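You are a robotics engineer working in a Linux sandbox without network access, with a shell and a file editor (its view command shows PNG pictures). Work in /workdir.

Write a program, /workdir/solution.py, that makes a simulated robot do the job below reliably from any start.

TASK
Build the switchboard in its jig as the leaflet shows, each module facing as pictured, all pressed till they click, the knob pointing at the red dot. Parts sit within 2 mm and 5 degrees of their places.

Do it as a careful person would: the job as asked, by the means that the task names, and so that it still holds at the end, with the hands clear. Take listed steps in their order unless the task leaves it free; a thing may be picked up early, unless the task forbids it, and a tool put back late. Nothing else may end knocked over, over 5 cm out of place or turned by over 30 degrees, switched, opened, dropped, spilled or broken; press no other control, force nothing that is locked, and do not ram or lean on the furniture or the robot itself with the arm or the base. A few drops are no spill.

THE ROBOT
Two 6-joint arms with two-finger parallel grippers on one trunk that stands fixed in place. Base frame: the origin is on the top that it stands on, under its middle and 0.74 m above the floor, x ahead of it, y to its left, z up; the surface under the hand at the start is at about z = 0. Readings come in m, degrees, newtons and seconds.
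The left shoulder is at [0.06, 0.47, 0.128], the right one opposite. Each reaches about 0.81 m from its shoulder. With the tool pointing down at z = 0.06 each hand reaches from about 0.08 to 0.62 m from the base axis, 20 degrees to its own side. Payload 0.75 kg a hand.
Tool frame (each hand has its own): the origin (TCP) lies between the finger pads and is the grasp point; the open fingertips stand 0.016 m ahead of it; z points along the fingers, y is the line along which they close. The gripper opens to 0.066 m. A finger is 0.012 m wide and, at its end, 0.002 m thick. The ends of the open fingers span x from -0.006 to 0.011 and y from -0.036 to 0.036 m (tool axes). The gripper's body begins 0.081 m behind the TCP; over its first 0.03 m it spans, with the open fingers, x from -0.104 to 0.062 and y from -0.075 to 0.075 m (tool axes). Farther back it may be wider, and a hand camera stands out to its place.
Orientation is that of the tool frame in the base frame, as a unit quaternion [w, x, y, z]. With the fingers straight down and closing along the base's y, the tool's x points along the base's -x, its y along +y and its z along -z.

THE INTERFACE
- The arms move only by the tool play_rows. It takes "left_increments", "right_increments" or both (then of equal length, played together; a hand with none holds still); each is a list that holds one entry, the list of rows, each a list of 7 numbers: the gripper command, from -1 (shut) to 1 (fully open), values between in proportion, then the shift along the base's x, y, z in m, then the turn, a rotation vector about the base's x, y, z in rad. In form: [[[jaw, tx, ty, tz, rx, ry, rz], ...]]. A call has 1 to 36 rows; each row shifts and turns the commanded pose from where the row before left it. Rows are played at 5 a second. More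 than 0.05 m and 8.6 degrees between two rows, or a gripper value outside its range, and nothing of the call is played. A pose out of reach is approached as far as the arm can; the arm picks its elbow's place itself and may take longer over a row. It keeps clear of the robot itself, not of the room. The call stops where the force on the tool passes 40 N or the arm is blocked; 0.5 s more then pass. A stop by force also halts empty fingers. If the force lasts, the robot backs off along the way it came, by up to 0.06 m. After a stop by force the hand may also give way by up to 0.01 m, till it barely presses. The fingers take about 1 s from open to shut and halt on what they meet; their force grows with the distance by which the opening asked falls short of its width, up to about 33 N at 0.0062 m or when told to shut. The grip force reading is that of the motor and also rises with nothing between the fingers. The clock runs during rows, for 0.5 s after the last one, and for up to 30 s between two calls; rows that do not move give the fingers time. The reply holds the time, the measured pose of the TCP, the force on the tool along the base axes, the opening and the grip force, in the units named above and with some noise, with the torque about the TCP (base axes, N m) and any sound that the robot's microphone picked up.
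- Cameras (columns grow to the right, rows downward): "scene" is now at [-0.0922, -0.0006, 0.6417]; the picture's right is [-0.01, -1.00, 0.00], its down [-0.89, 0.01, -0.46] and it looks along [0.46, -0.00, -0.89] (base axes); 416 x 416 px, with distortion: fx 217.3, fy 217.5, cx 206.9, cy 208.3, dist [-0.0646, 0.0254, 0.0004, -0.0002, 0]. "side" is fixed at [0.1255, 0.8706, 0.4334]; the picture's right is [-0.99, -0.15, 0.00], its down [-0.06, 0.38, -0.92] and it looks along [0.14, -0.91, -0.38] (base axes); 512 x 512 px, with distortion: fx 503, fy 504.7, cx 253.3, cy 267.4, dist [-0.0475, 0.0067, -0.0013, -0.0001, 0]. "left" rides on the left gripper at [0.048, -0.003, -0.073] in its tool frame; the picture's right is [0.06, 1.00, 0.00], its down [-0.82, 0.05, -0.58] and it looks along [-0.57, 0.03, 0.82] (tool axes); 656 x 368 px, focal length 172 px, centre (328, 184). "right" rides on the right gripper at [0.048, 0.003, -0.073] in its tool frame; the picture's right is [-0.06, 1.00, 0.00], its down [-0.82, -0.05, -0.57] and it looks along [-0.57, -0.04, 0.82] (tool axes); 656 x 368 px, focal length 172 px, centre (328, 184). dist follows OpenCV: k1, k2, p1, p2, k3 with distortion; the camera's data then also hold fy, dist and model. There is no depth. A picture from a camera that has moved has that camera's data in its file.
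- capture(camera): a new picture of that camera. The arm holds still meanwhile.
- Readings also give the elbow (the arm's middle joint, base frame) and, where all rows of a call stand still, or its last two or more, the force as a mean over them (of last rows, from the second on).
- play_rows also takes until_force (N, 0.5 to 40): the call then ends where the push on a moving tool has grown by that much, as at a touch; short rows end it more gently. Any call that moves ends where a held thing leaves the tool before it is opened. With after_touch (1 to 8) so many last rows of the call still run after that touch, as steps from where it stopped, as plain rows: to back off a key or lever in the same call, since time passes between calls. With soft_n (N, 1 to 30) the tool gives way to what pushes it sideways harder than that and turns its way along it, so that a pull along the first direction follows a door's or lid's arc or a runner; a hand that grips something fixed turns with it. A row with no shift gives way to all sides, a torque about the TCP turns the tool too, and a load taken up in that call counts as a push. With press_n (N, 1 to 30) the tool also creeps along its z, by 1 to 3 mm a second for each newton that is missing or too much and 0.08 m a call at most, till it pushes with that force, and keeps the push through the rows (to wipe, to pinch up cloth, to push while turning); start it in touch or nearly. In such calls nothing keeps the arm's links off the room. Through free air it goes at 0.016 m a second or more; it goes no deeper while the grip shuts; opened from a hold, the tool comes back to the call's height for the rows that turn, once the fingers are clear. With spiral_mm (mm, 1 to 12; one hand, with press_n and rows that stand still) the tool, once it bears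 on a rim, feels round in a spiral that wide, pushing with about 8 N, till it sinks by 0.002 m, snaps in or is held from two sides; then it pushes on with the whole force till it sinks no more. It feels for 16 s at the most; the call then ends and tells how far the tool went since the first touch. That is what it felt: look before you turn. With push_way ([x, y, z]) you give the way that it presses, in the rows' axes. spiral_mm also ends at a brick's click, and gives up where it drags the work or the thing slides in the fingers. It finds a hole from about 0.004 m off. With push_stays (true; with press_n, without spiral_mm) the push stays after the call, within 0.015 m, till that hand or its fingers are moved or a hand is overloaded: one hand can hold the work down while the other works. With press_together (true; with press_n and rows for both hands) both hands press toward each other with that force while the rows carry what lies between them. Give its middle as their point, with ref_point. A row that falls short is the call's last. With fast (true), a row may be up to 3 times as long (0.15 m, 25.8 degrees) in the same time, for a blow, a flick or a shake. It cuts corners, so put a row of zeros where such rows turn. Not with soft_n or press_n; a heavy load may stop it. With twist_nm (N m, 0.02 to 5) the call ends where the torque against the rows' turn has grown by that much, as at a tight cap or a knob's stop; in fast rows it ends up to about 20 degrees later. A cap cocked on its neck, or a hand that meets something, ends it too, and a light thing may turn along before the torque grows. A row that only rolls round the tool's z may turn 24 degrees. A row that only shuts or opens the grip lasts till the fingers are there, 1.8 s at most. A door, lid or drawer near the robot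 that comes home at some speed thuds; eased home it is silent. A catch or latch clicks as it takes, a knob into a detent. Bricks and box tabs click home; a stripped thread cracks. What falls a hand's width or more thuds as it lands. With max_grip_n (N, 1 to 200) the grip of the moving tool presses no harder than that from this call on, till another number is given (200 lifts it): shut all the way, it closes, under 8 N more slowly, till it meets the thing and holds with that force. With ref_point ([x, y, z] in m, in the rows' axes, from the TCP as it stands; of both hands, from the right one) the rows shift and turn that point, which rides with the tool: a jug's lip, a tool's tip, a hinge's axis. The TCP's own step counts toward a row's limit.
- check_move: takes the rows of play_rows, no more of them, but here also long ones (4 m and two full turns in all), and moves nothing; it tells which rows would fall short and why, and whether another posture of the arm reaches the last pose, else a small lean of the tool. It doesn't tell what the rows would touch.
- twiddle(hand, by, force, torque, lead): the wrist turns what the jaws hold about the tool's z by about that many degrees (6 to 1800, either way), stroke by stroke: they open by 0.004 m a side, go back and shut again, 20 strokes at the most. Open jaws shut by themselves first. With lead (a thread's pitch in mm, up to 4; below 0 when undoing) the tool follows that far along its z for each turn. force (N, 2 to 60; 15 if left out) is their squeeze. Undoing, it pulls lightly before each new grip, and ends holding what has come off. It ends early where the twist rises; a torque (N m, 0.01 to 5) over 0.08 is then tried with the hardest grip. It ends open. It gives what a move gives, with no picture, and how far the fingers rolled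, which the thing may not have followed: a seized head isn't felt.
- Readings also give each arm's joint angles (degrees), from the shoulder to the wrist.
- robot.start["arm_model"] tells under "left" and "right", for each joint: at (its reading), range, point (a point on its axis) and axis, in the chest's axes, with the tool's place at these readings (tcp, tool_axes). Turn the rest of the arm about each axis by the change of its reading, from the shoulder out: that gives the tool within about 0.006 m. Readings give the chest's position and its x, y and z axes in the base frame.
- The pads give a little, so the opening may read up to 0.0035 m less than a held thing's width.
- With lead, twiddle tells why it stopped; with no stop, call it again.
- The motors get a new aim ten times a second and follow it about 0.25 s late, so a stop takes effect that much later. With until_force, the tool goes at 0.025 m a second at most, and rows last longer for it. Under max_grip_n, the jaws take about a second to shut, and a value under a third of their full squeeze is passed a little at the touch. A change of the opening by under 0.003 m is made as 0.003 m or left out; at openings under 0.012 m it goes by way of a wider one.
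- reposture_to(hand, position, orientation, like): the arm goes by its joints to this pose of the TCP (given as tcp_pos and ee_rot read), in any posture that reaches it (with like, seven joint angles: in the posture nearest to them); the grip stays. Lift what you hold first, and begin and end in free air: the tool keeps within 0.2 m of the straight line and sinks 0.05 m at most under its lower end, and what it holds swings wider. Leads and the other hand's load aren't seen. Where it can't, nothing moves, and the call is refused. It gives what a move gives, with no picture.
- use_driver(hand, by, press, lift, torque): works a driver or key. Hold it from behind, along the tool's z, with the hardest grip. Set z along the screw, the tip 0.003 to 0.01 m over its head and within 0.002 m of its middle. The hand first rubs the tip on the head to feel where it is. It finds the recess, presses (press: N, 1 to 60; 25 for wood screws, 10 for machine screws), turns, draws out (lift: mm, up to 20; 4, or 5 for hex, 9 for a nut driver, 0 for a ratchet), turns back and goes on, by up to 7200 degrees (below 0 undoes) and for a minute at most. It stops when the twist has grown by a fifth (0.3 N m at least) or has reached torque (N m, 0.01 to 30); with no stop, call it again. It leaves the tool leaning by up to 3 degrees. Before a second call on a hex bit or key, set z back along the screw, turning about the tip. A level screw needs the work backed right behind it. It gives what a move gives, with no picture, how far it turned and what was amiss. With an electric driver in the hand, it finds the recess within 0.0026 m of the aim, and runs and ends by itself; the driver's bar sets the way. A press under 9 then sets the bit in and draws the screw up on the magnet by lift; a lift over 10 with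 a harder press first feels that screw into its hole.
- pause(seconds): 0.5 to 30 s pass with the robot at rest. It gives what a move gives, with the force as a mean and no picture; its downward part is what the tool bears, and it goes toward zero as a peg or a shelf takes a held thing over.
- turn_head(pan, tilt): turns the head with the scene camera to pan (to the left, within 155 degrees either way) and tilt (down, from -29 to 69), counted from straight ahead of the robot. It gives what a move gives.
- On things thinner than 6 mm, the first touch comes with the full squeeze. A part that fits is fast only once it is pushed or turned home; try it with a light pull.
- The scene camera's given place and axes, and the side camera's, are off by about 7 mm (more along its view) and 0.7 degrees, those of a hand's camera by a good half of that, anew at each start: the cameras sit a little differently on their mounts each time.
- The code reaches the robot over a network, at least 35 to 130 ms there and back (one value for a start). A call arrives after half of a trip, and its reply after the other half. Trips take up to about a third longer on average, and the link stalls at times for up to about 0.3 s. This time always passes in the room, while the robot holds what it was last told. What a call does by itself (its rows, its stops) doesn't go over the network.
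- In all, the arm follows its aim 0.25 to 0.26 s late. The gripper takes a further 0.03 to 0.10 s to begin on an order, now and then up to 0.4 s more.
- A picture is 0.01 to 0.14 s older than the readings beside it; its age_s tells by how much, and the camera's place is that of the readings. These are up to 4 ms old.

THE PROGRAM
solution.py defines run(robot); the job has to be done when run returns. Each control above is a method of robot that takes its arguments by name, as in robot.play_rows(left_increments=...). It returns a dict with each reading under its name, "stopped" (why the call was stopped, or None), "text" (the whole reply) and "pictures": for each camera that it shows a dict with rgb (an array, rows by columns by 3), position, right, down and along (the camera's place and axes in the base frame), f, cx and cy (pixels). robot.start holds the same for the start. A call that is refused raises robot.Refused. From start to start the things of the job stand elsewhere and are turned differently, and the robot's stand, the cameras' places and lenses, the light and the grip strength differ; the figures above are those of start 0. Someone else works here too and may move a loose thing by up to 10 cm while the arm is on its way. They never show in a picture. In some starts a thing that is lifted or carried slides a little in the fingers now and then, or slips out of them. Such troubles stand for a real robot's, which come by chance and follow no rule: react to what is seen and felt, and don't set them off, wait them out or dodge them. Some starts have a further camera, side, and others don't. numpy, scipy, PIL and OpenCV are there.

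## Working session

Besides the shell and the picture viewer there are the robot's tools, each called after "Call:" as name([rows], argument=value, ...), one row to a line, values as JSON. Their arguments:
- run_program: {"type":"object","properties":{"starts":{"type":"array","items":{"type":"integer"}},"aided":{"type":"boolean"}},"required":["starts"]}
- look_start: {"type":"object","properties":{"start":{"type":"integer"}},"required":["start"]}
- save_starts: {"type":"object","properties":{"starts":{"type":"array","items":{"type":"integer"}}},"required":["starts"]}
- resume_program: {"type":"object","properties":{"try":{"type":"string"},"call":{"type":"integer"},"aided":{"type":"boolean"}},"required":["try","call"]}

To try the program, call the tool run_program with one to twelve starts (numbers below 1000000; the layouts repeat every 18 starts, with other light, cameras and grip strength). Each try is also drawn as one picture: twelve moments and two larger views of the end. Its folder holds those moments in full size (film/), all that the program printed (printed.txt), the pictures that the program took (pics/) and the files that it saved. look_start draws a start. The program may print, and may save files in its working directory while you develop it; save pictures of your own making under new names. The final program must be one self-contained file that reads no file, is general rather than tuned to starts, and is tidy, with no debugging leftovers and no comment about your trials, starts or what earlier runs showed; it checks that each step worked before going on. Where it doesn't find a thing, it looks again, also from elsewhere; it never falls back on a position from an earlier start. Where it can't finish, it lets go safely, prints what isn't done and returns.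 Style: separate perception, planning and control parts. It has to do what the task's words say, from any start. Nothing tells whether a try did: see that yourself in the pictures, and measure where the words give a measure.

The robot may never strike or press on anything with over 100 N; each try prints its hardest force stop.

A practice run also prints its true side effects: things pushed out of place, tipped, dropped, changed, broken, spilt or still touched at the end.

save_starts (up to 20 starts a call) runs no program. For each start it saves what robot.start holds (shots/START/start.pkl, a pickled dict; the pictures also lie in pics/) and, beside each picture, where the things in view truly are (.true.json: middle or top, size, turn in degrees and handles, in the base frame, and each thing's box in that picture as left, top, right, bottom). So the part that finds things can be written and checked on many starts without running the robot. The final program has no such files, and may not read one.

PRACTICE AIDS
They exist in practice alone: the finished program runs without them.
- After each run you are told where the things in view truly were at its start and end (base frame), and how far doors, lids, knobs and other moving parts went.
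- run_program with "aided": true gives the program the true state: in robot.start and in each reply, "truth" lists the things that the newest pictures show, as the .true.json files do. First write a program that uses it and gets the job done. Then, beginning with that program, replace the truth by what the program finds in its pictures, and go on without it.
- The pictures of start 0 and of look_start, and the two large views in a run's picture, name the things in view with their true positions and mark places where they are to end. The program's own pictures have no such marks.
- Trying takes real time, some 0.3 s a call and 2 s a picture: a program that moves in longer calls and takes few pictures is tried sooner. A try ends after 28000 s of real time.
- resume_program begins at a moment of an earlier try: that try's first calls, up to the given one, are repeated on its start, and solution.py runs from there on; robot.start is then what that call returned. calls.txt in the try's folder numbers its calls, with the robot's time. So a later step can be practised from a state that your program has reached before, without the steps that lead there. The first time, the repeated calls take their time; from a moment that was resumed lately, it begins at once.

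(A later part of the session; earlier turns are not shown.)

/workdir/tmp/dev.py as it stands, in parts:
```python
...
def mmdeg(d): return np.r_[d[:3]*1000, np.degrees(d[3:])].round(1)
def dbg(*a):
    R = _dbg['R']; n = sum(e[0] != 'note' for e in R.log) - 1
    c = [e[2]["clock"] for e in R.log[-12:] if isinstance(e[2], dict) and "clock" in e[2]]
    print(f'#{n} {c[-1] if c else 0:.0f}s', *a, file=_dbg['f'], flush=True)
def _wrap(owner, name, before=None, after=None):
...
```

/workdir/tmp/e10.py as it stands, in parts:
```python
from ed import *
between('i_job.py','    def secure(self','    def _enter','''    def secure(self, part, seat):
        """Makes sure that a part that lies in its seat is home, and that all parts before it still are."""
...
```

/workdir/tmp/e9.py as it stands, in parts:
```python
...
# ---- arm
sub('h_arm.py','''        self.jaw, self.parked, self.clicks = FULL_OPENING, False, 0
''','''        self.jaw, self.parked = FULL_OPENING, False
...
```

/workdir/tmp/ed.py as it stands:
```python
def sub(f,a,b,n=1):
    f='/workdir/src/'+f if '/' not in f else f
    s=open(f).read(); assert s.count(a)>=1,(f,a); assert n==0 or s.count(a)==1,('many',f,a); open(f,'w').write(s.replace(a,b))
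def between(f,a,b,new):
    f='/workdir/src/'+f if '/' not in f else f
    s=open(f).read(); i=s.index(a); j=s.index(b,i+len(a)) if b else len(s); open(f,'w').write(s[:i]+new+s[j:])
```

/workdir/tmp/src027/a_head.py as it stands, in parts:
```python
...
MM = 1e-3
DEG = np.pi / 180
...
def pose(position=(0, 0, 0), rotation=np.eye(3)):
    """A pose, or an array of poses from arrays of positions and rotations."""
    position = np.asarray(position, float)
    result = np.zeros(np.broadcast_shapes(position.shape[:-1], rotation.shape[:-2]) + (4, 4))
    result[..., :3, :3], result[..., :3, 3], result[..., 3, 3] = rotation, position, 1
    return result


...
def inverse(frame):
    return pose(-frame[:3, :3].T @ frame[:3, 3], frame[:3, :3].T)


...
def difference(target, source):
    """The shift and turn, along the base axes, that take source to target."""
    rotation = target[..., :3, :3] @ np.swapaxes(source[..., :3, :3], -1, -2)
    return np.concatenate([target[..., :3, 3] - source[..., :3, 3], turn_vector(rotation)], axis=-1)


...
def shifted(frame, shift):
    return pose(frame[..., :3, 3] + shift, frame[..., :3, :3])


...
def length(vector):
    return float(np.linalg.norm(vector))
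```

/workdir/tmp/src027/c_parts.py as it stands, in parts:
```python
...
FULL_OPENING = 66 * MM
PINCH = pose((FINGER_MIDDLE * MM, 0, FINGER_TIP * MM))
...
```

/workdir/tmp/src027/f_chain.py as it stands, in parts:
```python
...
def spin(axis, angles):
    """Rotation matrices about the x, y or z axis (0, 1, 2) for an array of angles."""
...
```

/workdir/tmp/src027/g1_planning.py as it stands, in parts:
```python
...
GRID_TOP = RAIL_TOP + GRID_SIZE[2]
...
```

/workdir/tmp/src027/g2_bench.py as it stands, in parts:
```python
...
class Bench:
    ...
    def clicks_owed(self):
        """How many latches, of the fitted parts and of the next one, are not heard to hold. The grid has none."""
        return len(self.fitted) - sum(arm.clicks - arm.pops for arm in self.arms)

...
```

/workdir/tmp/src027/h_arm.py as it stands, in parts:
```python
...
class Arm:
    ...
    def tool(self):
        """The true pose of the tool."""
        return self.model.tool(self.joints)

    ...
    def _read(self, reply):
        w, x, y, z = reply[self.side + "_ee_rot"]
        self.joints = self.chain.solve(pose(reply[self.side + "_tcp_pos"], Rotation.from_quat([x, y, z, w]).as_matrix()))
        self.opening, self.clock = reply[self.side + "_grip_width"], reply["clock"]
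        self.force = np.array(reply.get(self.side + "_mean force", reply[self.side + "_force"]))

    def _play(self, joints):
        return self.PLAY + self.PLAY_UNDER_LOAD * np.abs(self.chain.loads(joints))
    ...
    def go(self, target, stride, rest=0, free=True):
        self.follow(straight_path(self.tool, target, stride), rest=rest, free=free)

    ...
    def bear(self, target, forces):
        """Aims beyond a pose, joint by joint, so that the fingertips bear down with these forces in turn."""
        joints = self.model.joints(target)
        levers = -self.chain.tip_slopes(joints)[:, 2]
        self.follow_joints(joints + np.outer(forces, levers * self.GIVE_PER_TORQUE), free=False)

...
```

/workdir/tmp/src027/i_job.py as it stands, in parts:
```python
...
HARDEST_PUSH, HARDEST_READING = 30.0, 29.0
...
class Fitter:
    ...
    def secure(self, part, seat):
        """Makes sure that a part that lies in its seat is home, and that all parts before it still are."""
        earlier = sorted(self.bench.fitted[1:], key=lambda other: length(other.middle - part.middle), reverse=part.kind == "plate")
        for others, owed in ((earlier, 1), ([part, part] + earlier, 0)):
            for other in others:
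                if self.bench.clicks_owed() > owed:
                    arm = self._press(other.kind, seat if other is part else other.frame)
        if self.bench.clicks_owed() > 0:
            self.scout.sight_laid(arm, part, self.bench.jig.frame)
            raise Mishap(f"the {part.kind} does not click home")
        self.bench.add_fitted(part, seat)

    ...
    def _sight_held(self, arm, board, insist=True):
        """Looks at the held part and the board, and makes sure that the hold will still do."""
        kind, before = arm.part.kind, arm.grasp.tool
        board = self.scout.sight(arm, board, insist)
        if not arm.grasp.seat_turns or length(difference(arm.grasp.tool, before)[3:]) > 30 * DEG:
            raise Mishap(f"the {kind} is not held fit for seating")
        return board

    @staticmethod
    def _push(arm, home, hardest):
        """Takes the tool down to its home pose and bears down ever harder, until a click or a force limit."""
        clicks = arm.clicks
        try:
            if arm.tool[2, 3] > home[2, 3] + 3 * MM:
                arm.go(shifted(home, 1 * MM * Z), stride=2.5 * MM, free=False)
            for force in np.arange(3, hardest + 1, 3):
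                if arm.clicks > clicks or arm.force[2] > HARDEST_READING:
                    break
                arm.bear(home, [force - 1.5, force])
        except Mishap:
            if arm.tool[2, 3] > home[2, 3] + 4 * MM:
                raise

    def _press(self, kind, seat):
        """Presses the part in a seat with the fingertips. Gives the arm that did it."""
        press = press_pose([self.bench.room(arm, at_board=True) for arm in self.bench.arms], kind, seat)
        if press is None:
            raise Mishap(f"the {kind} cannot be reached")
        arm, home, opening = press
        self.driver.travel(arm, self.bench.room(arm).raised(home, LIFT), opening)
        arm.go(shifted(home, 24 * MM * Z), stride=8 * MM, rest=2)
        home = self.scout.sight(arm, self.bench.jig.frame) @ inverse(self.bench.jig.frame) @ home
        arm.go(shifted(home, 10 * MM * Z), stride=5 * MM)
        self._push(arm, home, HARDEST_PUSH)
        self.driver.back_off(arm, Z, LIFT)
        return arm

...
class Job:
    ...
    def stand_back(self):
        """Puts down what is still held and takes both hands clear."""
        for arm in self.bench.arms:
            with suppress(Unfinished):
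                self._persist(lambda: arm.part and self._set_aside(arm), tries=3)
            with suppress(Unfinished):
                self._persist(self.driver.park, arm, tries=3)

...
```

```bash
cd /workdir && cat src/a_head.py | sed -n 1,87p; cat tmp/sn.py; cat tmp/q3.py; cat tmp/lg.sh; cat tmp/ed.py
```

```text
"""Builds the switchboard in its jig with two soft arms and their hand cameras."""
from contextlib import suppress
from copy import copy
from functools import cache, cached_property
from itertools import product

import cv2
import numpy as np
from scipy.spatial.transform import Rotation

MM = 1e-3
DEG = np.pi / 180
X, Y, Z = np.eye(3)


# ======================================================================================
# Geometry: poses are 4 x 4 matrices, lengths metres, angles radians
# ======================================================================================

def turn(vector):
    """The rotation matrix of a rotation vector."""
    return Rotation.from_rotvec(vector).as_matrix()


def turn_vector(matrix):
    """The rotation vector of a rotation matrix."""
    return Rotation.from_matrix(matrix).as_rotvec()


def pose(position=(0, 0, 0), rotation=np.eye(3)):
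    """A pose, or an array of poses from arrays of positions and rotations."""
    position = np.asarray(position, float)
    result = np.zeros(np.broadcast_shapes(position.shape[:-1], rotation.shape[:-2]) + (4, 4))
    result[..., :3, :3], result[..., :3, 3], result[..., 3, 3] = rotation, position, 1
    return result


def flat_pose(x, y, z, yaw):
    return pose((x, y, z), turn(Z * yaw))


def inverse(frame):
    return pose(-frame[:3, :3].T @ frame[:3, 3], frame[:3, :3].T)


def carry(frame, points):
    return np.asarray(points) @ frame[:3, :3].T + frame[:3, 3]


def difference(target, source):
    """The shift and turn, along the base axes, that take source to target."""
    rotation = target[..., :3, :3] @ np.swapaxes(source[..., :3, :3], -1, -2)
    return np.concatenate([target[..., :3, 3] - source[..., :3, 3], turn_vector(rotation)], axis=-1)


def moved(frame, step):
    """The frame after a shift and a turn about its own origin, both along the base axes."""
    return pose(frame[..., :3, 3] + step[..., :3], turn(step[..., 3:]) @ frame[..., :3, :3])


def shifted(frame, shift):
    return pose(frame[..., :3, 3] + shift, frame[..., :3, :3])


def straight_path(start, end, stride, swing=6 * DEG):
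    """Poses from just after start to end, at most a stride and a swing apart."""
    step = difference(end, start)
    count = int(np.ceil(max(length(step[:3]) / stride, length(step[3:]) / swing, 1)))
    return moved(start, np.outer(np.arange(1, count + 1) / count, step))


def yaw_of(frame):
    """The heading of a thing, taken from its y axis, which is level in every resting pose."""
    return np.arctan2(-frame[0, 1], frame[1, 1])


def wrap(angle, period=2 * np.pi):
    return (angle + period / 2) % period - period / 2


def unit(vectors):
    vectors = np.asarray(vectors, float)
    return vectors / np.maximum(np.linalg.norm(vectors, axis=-1, keepdims=True), 1e-12)


def length(vector):
    return float(np.linalg.norm(vector))
# from sn import *: the current sources with dev helpers; load_snap(run, call)
import sys,glob,os
os.chdir('/workdir'); DBG='/dev/null'
for _f in sorted(glob.glob('/workdir/src/*.py'))+['/workdir/tmp/rec.py','/workdir/tmp/dev.py']: exec(compile(open(_f).read(),_f,'exec'),globals())
np.set_printoptions(suppress=True,linewidth=200,precision=3)
VERB=[0]
def dbg(*a):
    if VERB[0]: print(*a)
def _shot(*a): pass
def log_of(run): return [e for e in pickle.load(open(f'/workdir/runs/{run}/log.pkl','rb')) if e[0]!='note']
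def snaps_of(run): return list(pickle.load(open(f'/workdir/runs/{run}/snap.pkl','rb')))
fr=_fr
from sn import *
import re
for run in sorted(sum((glob.glob(f'runs/{a}*/log.pkl') for a in sys.argv[1:]),[])):
    run=run.split('/')[1]; L=log_of(run)
    for n,e in enumerate(L):
        r=e[2]
        if e[0]=='play_rows' and isinstance(r,dict) and (r['stopped'] or 'out of reach' in r['text']):
            side=[k for k in e[1] if 'increments' in k][0].split('_')[0]
            t=r['text']; i=t.find('out of reach'); 
            print(run[-7:],n,side,len(e[1][side+'_increments'][0]),np.round(r[side+'_joint angles']).astype(int)[[0,1,3,4,5,6]],np.round(r[side+'_tcp_pos'],2),np.round(r[side+'_force']),str(r['stopped'])[:90],'|',t[max(0,i-30):i+130].replace('\n',' ') if i>=0 else '')
        elif isinstance(r,str): print(run,n,'REFUSED',r[:200])
#!/bin/bash
# lg.sh RUN from to [pattern to drop]
awk -v a=$2 -v b=$3 '/^#/{n=substr($1,2)+0} n>=a && n<=b' /workdir/runs/$1/dbg.txt | grep -v "${4:-XXXX}" | sed "s/<run_path>.Mishap: //; s/'_persist', '_fit', '_move', //" | cut -c1-${5:-170}
def sub(f,a,b,n=1):
    f='/workdir/src/'+f if '/' not in f else f
    s=open(f).read(); assert s.count(a)>=1,(f,a); assert n==0 or s.count(a)==1,('many',f,a); open(f,'w').write(s.replace(a,b))
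def between(f,a,b,new):
    f='/workdir/src/'+f if '/' not in f else f
    s=open(f).read(); i=s.index(a); j=s.index(b,i+len(a)) if b else len(s); open(f,'w').write(s[:i]+new+s[j:])
```

```bash
cd /workdir && grep -n "PRESS\|pushed\|SEAT\|SECURED" runs/027_start19/dbg.txt | sed -n 1,70p
```

```text
41:#56 99s SEAT left grid
53:#67 120s   pushed [-0.4 -0.  -0.8 -0.1 -0.1  0. ] [ 3.5 -8.   9. ] clicks 0 pops 0
58:#70 123s SECURED grid
72:#97 174s SEAT left pilot
84:#110 194s   pushed [-0.3  0.3  0.2 -0.5 -0.1  0. ] [ 4.3 -5.3 15.3] clicks 1 pops 0
87:#112 196s SECURED pilot
101:#138 240s SEAT left rocker
113:#152 261s   pushed [ 0.2 -0.1 -0.4 -0.1 -0.2 -0.2] [ 2.3 -2.8 14.4] clicks 2 pops 0
116:#154 264s SECURED rocker
130:#181 310s SEAT left rocker
152:#203 341s   pushed [ 0.3  0.  -0.1 -0.2  0.  -0.1] [ 3.5 -2.1 18. ] clicks 3 pops 0
155:#205 343s SECURED rocker
177:#251 429s SEAT right rocker
193:#268 450s   pushed [-0.4  0.8 -0.4  0.4 -0.1 -0.2] [ 2.7  8.3 20.5] clicks 1 pops 0
196:#270 452s SECURED rocker
202:#278 464s SEAT right regulator
214:#292 485s   pushed [ 0.3  0.  -0.2  0.1 -0.  -0.1] [ 1.   4.6 20.1] clicks 2 pops 0
217:#294 487s SECURED regulator
223:#302 498s SEAT right outlet
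235:#316 519s   pushed [ 0.2  0.  -0.7  0.3 -0.2 -0.1] [ 4.1  7.7 20. ] clicks 3 pops 0
238:#318 521s SECURED outlet
244:#327 537s SEAT left plate
270:#347 567s  PRESS plate owed 1
272:#360 582s   pushed [-1.   0.4  0.1 -0.1  0.4  0.1] [ 0.8  2.1 29.4] clicks 3 pops 0
273:#361 583s  PRESS plate owed 1
275:#373 596s   pushed [-0.2  0.1  0.8 -0.3 -0.1  0.3] [ 4.2 -4.6 30.4] clicks 3 pops 0
276:#374 598s  PRESS pilot owed 1
278:#387 612s   pushed [-0.3  0.6  0.3 -0.2 -0.2 -0.4] [ 2.3 -5.5 34.9] clicks 3 pops 0
279:#388 613s  PRESS outlet owed 1
281:#400 631s   pushed [-1.1  1.  -1.6 -0.   0.2 -0.3] [ 1.9  5.5 29.4] clicks 3 pops 0
282:#401 633s  PRESS rocker owed 1
284:#415 653s   pushed [-0.3  0.2  0.  -0.1 -0.1  0. ] [ 0.3 -1.6 29.7] clicks 3 pops 0
285:#416 654s  PRESS rocker owed 1
287:#428 667s   pushed [-0.  -0.2  0.1  0.  -0.1  0.1] [ 3.4 -5.6 29.7] clicks 3 pops 0
288:#429 669s  PRESS regulator owed 1
290:#441 682s   pushed [-0.3  0.5 -0.1 -0.1 -0.1  0.1] [ 2.9 -5.6 31.6] clicks 3 pops 0
291:#442 683s  PRESS rocker owed 1
293:#454 696s   pushed [-0.4 -0.   0.5 -0.1 -0.1  0. ] [ 3.6 -8.  29.6] clicks 3 pops 0
297:#456 698s  PRESS plate owed 1
299:#469 712s   pushed [-0.4  0.5  0.3 -0.2  0.1  0.1] [ 4.4 -4.7 37.6] clicks 3 pops 0
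300:#470 714s  PRESS plate owed 1
302:#482 727s   pushed [-0.4  0.3 -0.1  0.   0.   0.3] [ 3.9 -2.9 29.4] clicks 3 pops 0
303:#483 728s  PRESS pilot owed 1
305:#496 743s   pushed [-0.1  0.5  0.1 -0.1 -0.  -0.1] [ 3.9 -2.3 31. ] clicks 3 pops 0
306:#497 744s  PRESS outlet owed 1
308:#511 764s   pushed [ 0.3 -0.1 -1.6  0.1 -0.2 -0. ] [ 3.3  5.8 33.8] clicks 3 pops 0
309:#512 766s  PRESS rocker owed 1
311:#525 785s   pushed [-0.5 -0.   0.2  0.1  0.  -0. ] [ 1.7 -1.6 32.9] clicks 3 pops 0
312:#526 786s  PRESS rocker owed 1
314:#539 800s   pushed [ 0.6 -0.4 -0.  -0.2 -0.3 -0.2] [ 1.3 -2.2 32.1] clicks 3 pops 0
315:#540 802s  PRESS regulator owed 1
317:#553 816s   pushed [-0.7  0.5 -0.5 -0.   0.2  0. ] [ 2.7 -5.  34. ] clicks 3 pops 0
318:#554 817s  PRESS rocker owed 1
320:#567 831s   pushed [-0.  -0.2  0.3 -0.  -0.2 -0. ] [ 2.1 -2.2 33. ] clicks 3 pops 0
324:#570 834s  PRESS plate owed 1
326:#582 847s   pushed [-0.2  0.9  0.3 -0.4 -0.2  0.2] [ 6.2 -8.2 31.2] clicks 3 pops 0
327:#583 848s  PRESS plate owed 1
329:#597 863s   pushed [-0.4  0.7 -0.2 -0.2 -0.   0.2] [ 4.9 -9.  37.5] clicks 3 pops 0
330:#598 865s  PRESS pilot owed 1
332:#611 879s   pushed [-0.4 -0.   0.3 -0.3 -0.1 -0.1] [ 4.  -6.3 34.7] clicks 3 pops 0
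333:#612 881s  PRESS outlet owed 1
335:#626 900s   pushed [-1.9 -0.3 -1.9 -0.2  0.3  0.1] [ 0.2  3.7 29.6] clicks 3 pops 0
336:#627 902s  PRESS rocker owed 1
338:#641 922s   pushed [-1.3  0.3 -0.1 -0.4 -0.2  0. ] [ 1.6 -4.6 32.8] clicks 3 pops 0
339:#642 923s  PRESS rocker owed 1
341:#656 938s   pushed [ 0.3 -0.2 -0.1 -0.2 -0.1 -0.1] [ 2.1 -4.3 33.7] clicks 3 pops 0
342:#657 940s  PRESS regulator owed 1
344:#670 953s   pushed [-1.  -0.  -0.2 -0.2  0.4 -0.2] [ 3.8 -6.1 33.7] clicks 3 pops 0
345:#671 955s  PRESS rocker owed 1
347:#684 969s   pushed [-0.1  0.3  0.4 -0.3 -0.1 -0. ] [ 1.8 -5.1 31.1] clicks 3 pops 0
```

```bash
cd /workdir/tmp && cat > e1.py <<'E'
from ed import *
sub('h_arm.py','''        self.force = np.array(reply.get(self.side + "_mean force", reply[self.side + "_force"]))
''','''        self.force = np.array(reply.get(self.side + "_mean force", reply[self.side + "_force"]))
        self.torque = np.array(reply[self.side + "_wrist_torque"])
''')
between('i_job.py','''    @staticmethod
    def _push(''','''    def _press(''','''    @staticmethod
    def _push(arm, home, hardest, rolling=0.0):
        """Takes the tool down to its home pose and bears down ever harder, until a click or a force limit.

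        At each step it rolls by so much for each N m on it, which makes both fingertips bear alike.
        """
        clicks, unloaded = arm.clicks, arm.torque
        try:
            if arm.tool[2, 3] > home[2, 3] + 3 * MM:
                arm.go(shifted(home, 1 * MM * Z), stride=2.5 * MM, free=False)
            for force in np.arange(3, hardest + 1, 3):
                if arm.clicks > clicks or arm.force[2] > HARDEST_READING:
                    break
                roll = rolling * (arm.torque - unloaded) @ home[:3, 0]
                home = home @ PINCH @ pose(rotation=spin(0, roll)) @ inverse(PINCH)
                arm.bear(home, [force - 1.5, force])
        except Mishap:
            if arm.tool[2, 3] > home[2, 3] + 4 * MM:
                raise

''')
sub('i_job.py','''        self._push(arm, home, HARDEST_PUSH)
        self.driver.back_off''','''        self._push(arm, home, HARDEST_PUSH, 1.5 * DEG * opening / FULL_OPENING)
        self.driver.back_off''')
E
python3 e1.py && cat >> dev.py <<'E'
_wrap(Arm, 'bear', after=lambda r, arm, home, f: arm.part is None and dbg('      bear', f[-1], mmdeg(difference(arm.tool, home)), 'tilt', np.degrees(arm.tool[2, :2]).round(1), arm.force, arm.torque, arm.clicks))
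E
cat > x1.py <<'E'
def experiment(job):
    B=job.bench; J=B.jig.frame; seat=J@pose((0,0,GRID_TOP*MM))
    for k in range(2):
        if B.clicks_owed()>0: job.fitter._press('plate',seat)
    job.stand_back()
E
cd /workdir && ./b.sh 027_start19 456 tmp/x1.py
```

```text
(no output)
```

Call:
resume_program(try="runs/027_start19", call=456)

```text
start 19: the program ran to its end; ended at 716 s after 14 calls; force stops 0; side effects: none; picture: runs/029_start19/film.png
truly, at the start (base frame, m): module grid middle [0.196, 0.241, 0.005], turned 167.0 degrees; pilot light middle [0.445, -0.026, 0.011], turned -74.0 degrees; rocker switch middle [0.175, -0.074, 0.011], turned -167.0 degrees; rocker switch middle [0.185, -0.318, 0.011], turned -54.0 degrees; rocker switch middle [0.344, -0.168, 0.011], turned -36.0 degrees; fan regulator middle [0.272, -0.401, 0.019], turned 167.0 degrees; outlet module middle [0.329, -0.26, 0.015], turned -13.0 degrees; regulator knob middle [0.413, -0.182, 0.007], turned 56.0 degrees; face plate middle [0.437, 0.156, 0.005], turned 84.0 degrees; switchboard leaflet middle [0.62, 0.029, 0.133], turned -86.0 degrees
truly, at the end (base frame, m): module grid middle [0.288, 0.021, 0.035], turned -90.0 degrees; pilot light middle [0.288, 0.101, 0.038], turned -90.0 degrees; rocker switch middle [0.288, 0.078, 0.039], turned -90.0 degrees; rocker switch middle [0.288, 0.032, 0.039], turned -90.0 degrees; rocker switch middle [0.288, 0.055, 0.039], turned -90.0 degrees; fan regulator middle [0.288, -0.002, 0.041], turned -90.0 degrees; outlet module middle [0.288, -0.048, 0.037], turned -90.0 degrees; regulator knob middle [0.413, -0.182, 0.007], turned 56.0 degrees; face plate middle [0.288, 0.021, 0.045], turned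 90.0 degrees
```

```bash
cd /workdir && cat runs/029_start19/dbg.txt
```

```text
#456 698s  PRESS plate owed 1
#459 701s    sight board [ 0.1  0.3 -0.1 -0.3 -0.9  0.1]
#462 705s       bear 3.0 [-0.3 -0.   1.1 -0.  -0.3  0.1] tilt [-0.3  1.2] [ 0.7 -0.6  8.2] [ 0.15  0.25 -0.1 ] 3
#463 706s       bear 6.0 [-0.5  0.2  0.9 -0.1 -0.2  0.2] tilt [-0.4  1. ] [ 0.  -0.5  9.8] [-0.14  0.2   0.05] 3
#464 707s       bear 9.0 [-0.4  0.3  0.6 -0.1  0.1  0.4] tilt [-0.4  0.5] [ 1.3 -3.  11.3] [0.01 0.29 0.07] 3
#465 708s       bear 12.0 [-0.5  0.2  0.6  0.1  0.   0.4] tilt [-0.2  0.3] [-0.3  1.6 13.9] [-0.18  0.35  0.05] 3
#466 709s       bear 15.0 [-0.4  0.2  0.3 -0.   0.   0.4] tilt [-0.3 -0.1] [-0.9  1.6 17. ] [-0.11  0.23  0.19] 3
#467 710s       bear 18.0 [-0.4  0.3  0.3 -0.1  0.1  0.4] tilt [-0.4 -0.3] [-1.3  0.9 20.7] [-0.09 -0.05  0.2 ] 3
#468 711s       bear 21.0 [-0.4  0.2  0.3 -0.   0.1  0.4] tilt [-0.3 -0.1] [ 2.3 -3.  25.9] [0.15 0.4  0.1 ] 4
#468 711s   pushed [-0.2  0.2  0.3 -0.   1.   0.4] [ 2.3 -3.  25.9] clicks 4 pops 0
#470 716s END cpu 1s
```

```bash
cd /workdir/tmp && cat > e1.py <<'E'
from ed import *
sub('i_job.py','''        earlier = sorted(self.bench.fitted[1:], key=lambda other: length(other.middle - part.middle), reverse=part.kind == "plate")
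''','''        earlier = self.bench.fitted[1:] if any(arm.pops for arm in self.bench.arms) else []
        earlier.sort(key=lambda other: length(other.middle - part.middle), reverse=part.kind == "plate")
''')
E
python3 e1.py; cd /workdir; python3 tmp/q3.py 027; grep -H "MISHAP" runs/027*/dbg.txt | cut -c1-220
```

```text
start20 344 right 1 [ 71  33  76   4  53 -20] [0.23 0.06 0.06] [1. 2. 1.] None | , -0.2699, 0.3491] right hand out of reach, approached as far as the arm can: row 1 (row 1: the arm can't take that pose from this posture; short by 0.0 m and 4
start21 59 left 36 [  64   27   86   18   73 -120] [0.2  0.04 0.06] [ 0. -0.  2.] stopped in row 36 (left hand): the held thing left the tool; the commanded pose is now the | 
start21 245 right 5 [-36 -11 146  30  75  37] [ 0.22 -0.47  0.07] [ 3. -3. -1.] None | 98, -0.47, 0.4339] right hand out of reach, approached as far as the arm can: row 1 (row 1: the arm would meet the robot's body; short by 0.011 m and 1.0 degree
start21 249 right 5 [ -39   -5  145   32   78 -147] [ 0.22 -0.47  0.06] [ 2. -3. -2.] None | , -0.4911, 0.4321] right hand out of reach, approached as far as the arm can: row 1 (row 1: the arm would meet the robot's body; short by 0.014 m and 2.0 degree
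start21 253 right 5 [-20 -23 150  25  66  57] [ 0.22 -0.44  0.06] [0. 0. 4.] None | , -0.4499, 0.4279] right hand out of reach, approached as far as the arm can: row 2 (row 2: the arm would meet the robot's body; short by 0.007 m and 0.0 degree
start21 257 right 5 [ -36  -12  146   31   76 -140] [ 0.22 -0.46  0.07] [ 3. -3. -2.] None | 7, -0.469, 0.4339] right hand out of reach, approached as far as the arm can: row 1 (row 1: the arm would meet the robot's body; short by 0.014 m and 1.0 degree
start25 149 right 1 [ 65  36  68  -1  74 156] [ 0.29 -0.    0.06] [2. 2. 0.] None | 9, -0.265, 0.3339] right hand out of reach, approached as far as the arm can: row 1 (row 1: the arm can't take that pose from this posture; short by 0.0 m and 4
start25 236 right 1 [ 64  34  73  -1  71 -24] [ 0.29 -0.01  0.06] [ 2.  2. -1.] None | 54, -0.277, 0.345] right hand out of reach, approached as far as the arm can: row 1 (row 1: the arm can't take that pose from this posture; short by 0.0 m and 4
start25 282 right 1 [ 63  30  79   0  69 -26] [ 0.29 -0.04  0.06] [2. 2. 1.] None | , -0.2901, 0.3572] right hand out of reach, approached as far as the arm can: row 1 (row 1: the arm can't take that pose from this posture; short by 0.0 m and 4
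start25 286 right 5 [  65  -14  146   24   75 -136] [ 0.04 -0.32  0.07] [3. 4. 1.] None | 4, -0.483, 0.4339] right hand out of reach, approached as far as the arm can: row 1 (row 1: the arm would meet the robot's body; short by 0.011 m and 1.0 degree
start25 290 right 5 [ 64 -12 146  24  74  42] [ 0.05 -0.32  0.06] [1. 2. 0.] None | 1, -0.475, 0.4342] right hand out of reach, approached as far as the arm can: row 1 (row 1: the arm would meet the robot's body; short by 0.009 m and 1.0 degree
start25 406 right 1 [ 55  13 106  -1  59 147] [ 0.29 -0.15  0.06] [-0.  0. -0.] None | , -0.3658, 0.4069] right hand out of reach, approached as far as the arm can: row 1 (row 1: the arm can't take that pose from this posture; short by 0.0 m and 3
start25 536 left 15 [ 56 -19 150  36  77  37] [0.03 0.31 0.09] [1. 0. 4.] None | 61, 0.5051, 0.4311] left hand out of reach, approached as far as the arm can: row 13 (row 13: the arm would meet the robot's body; short by 0.017 m and 3.0 degr
start25 561 left 13 [ 67  -4 140  15  86 120] [0.06 0.34 0.07] [ 2. -2. -3.] None | 075, 0.435, 0.4321] left hand out of reach, approached as far as the arm can: row 12 (row 12: the arm would meet the robot's body; short by 0.009 m and 1.0 degr
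start25 649 right 1 [  61   18   97   -5   62 -116] [ 0.28 -0.1   0.07] [-0. -1. -0.] None | 9, -0.3401, 0.396] right hand out of reach, approached as far as the arm can: row 1 (row 1: the arm can't take that pose from this posture; short by 0.0 m and 3
start26 125 left 1 [ 69  34  73   1  74 -22] [0.24 0.   0.06] [ 0. -2.  1.] None | 138, 0.2681, 0.344] left hand out of reach, approached as far as the arm can: row 1 (row 1: the arm can't take that pose from this posture; short by 0.0 m and 3
start36 457 left 27 [ 32   7 103   6  76  42] [0.35 0.26 0.12] [ 0. -0.  1.] stopped in row 9 (left hand): the held thing left the tool; the commanded pose is now the  | 
runs/027_start19/dbg.txt:#456 698s !!! MISHAP <run_path>.Mishap: the plate does not click home ['_persist', '_fit', '_move', 'secure']
runs/027_start19/dbg.txt:#569 833s !!! MISHAP <run_path>.Mishap: the plate does not click home ['_persist', '_fit', '_move', 'secure']
runs/027_start19/dbg.txt:#686 970s !!! MISHAP <run_path>.Mishap: the plate does not click home ['_persist', '_fit', '_move', 'secure']
runs/027_start19/dbg.txt:#796 1102s !!! MISHAP <run_path>.Mishap: the plate does not click home ['_persist', '_fit', '_move', 'secure']
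runs/027_start21/dbg.txt:#59 108s !!! MISHAP <run_path>.Mishap: the left arm was stopped ['_persist', '_fit', '_move', 'put_down', 'travel', '_drive', 'follow_joints', '_send']
runs/027_start21/dbg.txt:#245 414s !!! MISHAP <run_path>.Shortfall: the right arm fell short ['_persist', '_fit', '_move', 'pick', 'go', 'follow', 'follow_joints', '_send']
runs/027_start21/dbg.txt:#249 425s !!! MISHAP <run_path>.Shortfall: the right arm fell short ['_persist', '_fit', '_move', 'pick', 'go', 'follow', 'follow_joints', '_send']
runs/027_start21/dbg.txt:#253 434s !!! MISHAP <run_path>.Shortfall: the right arm fell short ['_persist', '_fit', '_move', 'pick', 'go', 'follow', 'follow_joints', '_send']
runs/027_start21/dbg.txt:#257 446s !!! MISHAP <run_path>.Shortfall: the right arm fell short ['_persist', '_fit', '_move', 'pick', 'go', 'follow', 'follow_joints', '_send']
runs/027_start24/dbg.txt:#96 172s !!! MISHAP <run_path>.Mishap: the pilot is not where it was ['_persist', '_fit', '_move', 'pick', 'track']
runs/027_start25/dbg.txt:#286 490s !!! MISHAP <run_path>.Shortfall: the right arm fell short ['_persist', '_fit', '_move', 'pick', 'go', 'follow', 'follow_joints', '_send']
runs/027_start25/dbg.txt:#290 502s !!! MISHAP <run_path>.Shortfall: the right arm fell short ['_persist', '_fit', '_move', 'pick', 'go', 'follow', 'follow_joints', '_send']
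runs/027_start25/dbg.txt:#480 784s !!! MISHAP <run_path>.Mishap: the knob is not where it was ['_persist', '_fit', '_move', 'pick', 'track']
runs/027_start32/dbg.txt:#93 164s !!! MISHAP <run_path>.Mishap: the pilot is not where it was ['_persist', '_fit', '_move', 'pick', 'track']
runs/027_start34/dbg.txt:#477 714s !!! MISHAP <run_path>.Mishap: the knob does not enter its seat ['_persist', '_fit', '_move', 'seat', '_enter']
runs/027_start36/dbg.txt:#61 114s !!! MISHAP <run_path>.Mishap: the board is not seen clearly ['_persist', '_fit', '_move', 'seat', '_enter', '_sight_held', 'sight', '_fit_board']
runs/027_start36/dbg.txt:#67 120s !!! MISHAP <run_path>.Mishap: the board is not seen clearly ['_persist', '_fit', '_move', 'seat', '_enter', '_sight_held', 'sight', '_fit_board']
runs/027_start36/dbg.txt:#73 126s !!! MISHAP <run_path>.Mishap: the board is not seen clearly ['_persist', '_fit', '_move', 'seat', '_enter', '_sight_held', 'sight', '_fit_board']
runs/027_start36/dbg.txt:#87 143s !!! MISHAP <run_path>.Mishap: the board is not seen clearly ['_persist', '_fit', '_move', 'seat', '_enter', '_sight_held', 'sight', '_fit_board']
runs/027_start36/dbg.txt:#118 184s !!! MISHAP <run_path>.Mishap: the board is not seen clearly ['_persist', '_fit', '_move', 'seat', '_enter', '_sight_held', 'sight', '_fit_board']
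runs/027_start36/dbg.txt:#160 255s !!! MISHAP <run_path>.Mishap: the pilot is not where it was ['_persist', '_fit', '_move', 'pick', 'track']
runs/027_start36/dbg.txt:#457 740s !!! MISHAP <run_path>.Mishap: the left arm was stopped ['_persist', '_fit', '_move', 'put_down', 'travel', '_drive', 'follow_joints', '_send']
runs/027_start36/dbg.txt:#510 815s !!! MISHAP <run_path>.Mishap: the knob is not held fit for seating ['_persist', '_fit', '_move', 'seat', '_enter', '_sight_held']
```

```bash
cd /workdir && bash tmp/lg.sh 027_start36 0 135 "step" 200; cat tmp/ov.py
```

```text
#4 8s specks [('ro', 0.14, -0.21, 0.95), ('ro', 0.2, -0.31, 0.96), ('ro', 0.23, -0.11, 0.46), ('ro', 0.33, -0.21, 0.49), ('ro', 0.38, -0.38, 0.65), ('ro', 0.49, -0.19, 0.56), ('kn', 0.17, 0.45, 0.29),
#4 8s jig (0.351,-0.038,0.000) upright y-91 [('grid', '(0.240,0.238,0.000) upright y93'), ('plate', '(0.499,0.295,0.000) upright y60')]
#6 13s mount 0.97 [-4.  -3.3 -1.7 -0.1  0.   0. ]
#6 13s   jig 0.95 [-9.4  2.1 -2.3  0.8 -3.3 -4.4]
#8 15s   jig 0.84 [ 0.1  0.4  3.2  0.5 -1.7 -0.1]
#10 19s   jig 0.95 [ 1.3  0.2 -2.8 -0.2 -0.2  0.1]
#12 23s   jig 0.92 [ 3.   5.4  0.3 -0.4 -0.6  0. ]
#14 28s   jig 0.88 [-1.3  0.3 -1.3  0.7  0.4  0.2]
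#16 31s   jig 0.93 [ 0.7  0.7  0.2  0.5 -0.1 -0.1]
#18 34s   jig 0.97 [-0.3 -0.   0.3  0.3 -0.3  0.1]
#21 44s mount 0.99 [-1.3  0.3  5.8  0.   0.   0.1]
#21 44s   jig 0.87 [-15.8  -4.6  -2.7  -1.8   1.8   1.6]
#23 48s   jig 0.91 [ 0.8  1.1 -0.8  0.  -0.  -0. ]
#25 51s   jig 0.87 [ 0.4  0.4  0.3 -0.   0.1 -0.3]
#27 57s   jig 0.97 [ 0.1 -1.5 -0.1 -0.4  0.4  0. ]
#29 61s   jig 0.98 [-0.6  0.3  0.4  0.1  0.   0.1]
#31 64s   jig 0.89 [-0.1  0.   0.2 -0.  -0.3 -0. ]
#33 67s   jig 0.9 [-0.2  1.5  0.3  0.1 -0.1  0.1]
#35 70s examine rocker [ 0.23  -0.108] 0.46
#35 70s    recognise [ 0.234 -0.101] -> pilot 1.26 (0.240,-0.124,0.010) left side y112
#35 70s    recognise [ 0.267 -0.065] -> None
#37 73s examine rocker [ 0.333 -0.206] 0.54
#37 73s    recognise [ 0.328 -0.202] -> rocker 1.30 (0.304,-0.207,0.009) right side y-166
#37 73s    recognise [ 0.367 -0.184] -> None
#37 73s    recognise [ 0.292 -0.205] -> None
#39 76s examine knob [ 0.409 -0.289] 0.64
#39 76s    recognise [ 0.416 -0.3  ] -> None
#39 76s    recognise [ 0.413 -0.291] -> knob 1.23 (0.412,-0.292,0.001) upright y-152
#41 80s examine rocker [ 0.383 -0.375] 0.71
#41 80s    recognise [ 0.381 -0.371] -> rocker 1.26 (0.373,-0.393,0.009) right side y-107
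#43 83s examine rocker [ 0.2   -0.315] 0.96
#43 83s    recognise [ 0.204 -0.296] -> outlet 1.38 (0.201,-0.298,-0.001) upright y152
#45 86s examine rocker [ 0.137 -0.207] 0.95
#45 86s    recognise [ 0.144 -0.197] -> regulator 1.36 (0.141,-0.197,-0.001) upright y56
#47 90s examine rocker [ 0.494 -0.189] 0.56
#47 90s    recognise [ 0.489 -0.185] -> rocker 1.28 (0.467,-0.194,0.010) right side y-148
#47 90s PICK left grid (0.240,0.238,0.000) upright y93 lean 15 w26 
#50 98s    refit grid -> grid 0.97 [ 4.5 -1.4 -1.5 -0.4  0.3 -0.1]
#52 100s    refit grid -> grid 0.94 [-0.1  0.2 -0.2 -0.4  0.3 -0.1]
#54 104s   jaw 0 -> 25.1
#56 105s    held grid -> 0.90 slip [-0.1  0.  -0.1  0.5  0.2  0.3]
#56 105s SEAT left grid
#58 112s    held grid -> 0.93 slip [-1.5 -0.1  5.2  0.2 -1.6 -0.1]
#58 112s    sight board [ 0.9 -1.2 -0.5  0.6 -0.1  0.2] part in board [-2.  -0.9 80.  -1.5 -0.3  0.3]
#61 114s    held grid -> 0.92 slip [0.  0.1 0.  0.  0.3 0. ]
#61 114s !!! MISHAP the board is not seen clearly ['seat', '_enter', '_sight_held', 'sight', '_fit_board']
#62 116s SEAT left grid
#64 117s    held grid -> 0.93 slip [ 0.  -0.   0.  -0.  -0.2 -0. ]
#64 117s    sight board [ 0.2  0.4 -0.7 -0.6  1.  -0.1] part in board [ 1.  -2.6 88.5  0.8  0.2  0. ]
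#67 120s    held grid -> 0.92 slip [-0.   0.   0.  -0.   0.1  0. ]
#67 120s !!! MISHAP the board is not seen clearly ['seat', '_enter', '_sight_held', 'sight', '_fit_board']
#68 122s SEAT left grid
#70 123s    held grid -> 0.94 slip [ 0.  -0.   0.   0.  -0.1 -0. ]
#70 123s    sight board [ 0.4 -0.4 -0.5  0.2 -0.3  0.1] part in board [-1.8  0.5 88.5 -0.6 -0.2  0.3]
#73 126s    held grid -> 0.94 slip [-0.   0.   0.   0.   0.2  0. ]
#73 126s !!! MISHAP the board is not seen clearly ['seat', '_enter', '_sight_held', 'sight', '_fit_board']
#74 127s SEAT left grid
#76 129s    held grid -> 0.94 slip [ 0.  -0.1  0.  -0.  -0.2  0. ]
#76 129s    sight board [ 0.4  0.5 -0.5 -0.7  1.  -0. ] part in board [ 2.8 -2.4 87.6  0.9  0.6  0.2]
#79 131s    held grid -> 0.92 slip [-0.   0.   0.   0.   0.2  0. ]
#79 131s    sight board [-0.5  1.5  2.1  0.8 -1.3 -0.2] part in board [ 3.9  4.2 60.   5.7 -3.3  0.4]
#83 139s    held grid -> 0.93 slip [-0.  -0.1  0.   0.2 -0.5  0.1]
#83 139s    sight board [ 0.4 -3.2 -1.8  0.4 -0.2  0.3] part in board [-2.7 -1.  36.9 -0.6 -0.5 -0.7]
#87 143s    held grid -> 0.93 slip [-0.   0.1  0.   0.1  0.2  0. ]
#87 143s !!! MISHAP the board is not seen clearly ['seat', '_enter', '_sight_held', 'sight', '_fit_board']
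#88 145s SEAT left grid
#90 146s    held grid -> 0.93 slip [ 0.  -0.1  0.  -0.  -0.2 -0. ]
#90 146s    sight board [ 0.2 -0.4 -0.6  0.2 -0.2  0.1] part in board [-1.3  1.5 87.2 -0.3 -0.3  0.5]
#93 149s    held grid -> 0.91 slip [-0.   0.1  0.   0.   0.2  0. ]
#93 149s    sight board [ 3.9 -0.8 -0.7 -1.5 -0.   0.1] part in board [ 2.1 -2.3 60.3  6.6 -0.4 -0.1]
#96 152s    held grid -> 0.93 slip [-0.  -0.   0.  -0.   0.1  0. ]
#96 152s    sight board [ 4.9  1.4 -0.8  0.2 -0.   0. ] part in board [ 3.4 -1.9 61.4  6.4 -2.6  0.1]
#99 154s    held grid -> 0.94 slip [-0.   0.   0.  -0.   0.1 -0. ]
#99 154s    sight board [ 4.9  1.2  1.2  0.1  0.  -0.2] part in board [ 2.5 -1.8 60.5  6.4 -1.9  0.2]
#103 162s    held grid -> 0.95 slip [ 0.1 -0.2 -0.   1.3  1.7  0.5]
#103 162s    sight board [0. 0. 0. 0. 0. 0.] part in board [ 1.2 -0.1 36.3  1.8  1.1  0. ]
#107 166s    held grid -> 0.96 slip [-0.1  0.1 -0.   0.1  0.5  0. ]
#107 166s    sight board [ 5.4 -2.7 -5.6 -1.5  0.8  0.1] part in board [ 1.1 -3.  65.6  8.1 -0.7  0.1]
#110 169s    held grid -> 0.96 slip [ 0.  -0.1 -0.  -0.  -0.1  0. ]
#110 169s    sight board [ 0.6 -3.  -3.9 -0.5  0.6  0.1] part in board [-0.5  0.7 59.6  6.5 -1.3 -0.4]
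#114 177s    held grid -> 0.93 slip [-0.3  0.1 -2.2  2.  25.3  0.3]
#114 177s    sight board [0. 0. 0. 0. 0. 0.] part in board [ 1.2 -0.6 41.4 25.4  1.2  1.7]
#118 184s    held grid -> 0.90 slip [-0.   0.1  0.   0.1  0.7  0.1]
#118 184s !!! MISHAP the board is not seen clearly ['seat', '_enter', '_sight_held', 'sight', '_fit_board']
#119 186s PUT left grid (0.290,0.210,-0.001) upright y150
#127 201s   let go (0.291,0.209,-0.001) upright y150 [-2.4  3.9  4.6]
#128 202s   jaw 44 -> 44.2
#129 204s PICK left grid (0.291,0.209,-0.001) upright y150 lean 15 w26 
#131 207s    refit grid -> grid 0.99 [ 0.5 -0.8 -0.4 -0.6 -0.4  0.2]
#133 208s    refit grid -> grid 0.97 [-0.3  0.1  0.2 -0.6 -0.3 -0.1]
#135 212s   jaw 0 -> 25.1
# ov.py run first last [cols] : overlays of the fits noted for pictures in a range of calls
import sys; sys.path.insert(0,'/workdir/tmp')
from dv import *
run=sys.argv[1]; sel=sys.argv[2]; cols=int(sys.argv[3]) if len(sys.argv)>3 else 3; half=int(sys.argv[4]) if len(sys.argv)>4 else 110
want=set()
for w in sel.split(','):
    a,_,b=w.partition('-'); want|=set(range(int(a),int(b or a)+1))
n=-1; shots={}
for e in load(run):
    if e[0]!='note':
        n+=1
        if e[0]=='capture' and n in want: shots[n]=[e,None,[],'']
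    elif e[2][0]=='fit' and n in shots: shots[n][1]=e[2][1]; shots[n][2]+=e[2][3]; shots[n][3]+=e[2][2]+' '
ims=[]
for n,(e,fr,things,tag) in shots.items():
    pic=list(unpack(e[2])['pictures'].values())[0]; v=View(pic,fr); sc=1500/cols/(2*half*1.3)
    im=np.ascontiguousarray(draw(v,[(SHAPES[k],f) for k,f in things],sc))
    c=v.project(carry(things[0][1],SHAPES[things[0][0]].centre)) if things else np.array(v.hidden.shape[::-1])/2
    H,W=v.hidden.shape; hw=min(int(half*1.3),W//2); hh=min(half,H//2); c=np.clip(c,(hw,hh),(W-hw,H-hh))
    im=im[int((c[1]-hh)*sc):int((c[1]+hh)*sc),int((c[0]-hw)*sc):int((c[0]+hw)*sc)].copy()
    cv2.putText(im,f'{n} {tag} {[k for k,_ in things]}',(4,16),0,.55,(0,255,255),1); ims.append(im)
sheet(ims,cols)
```

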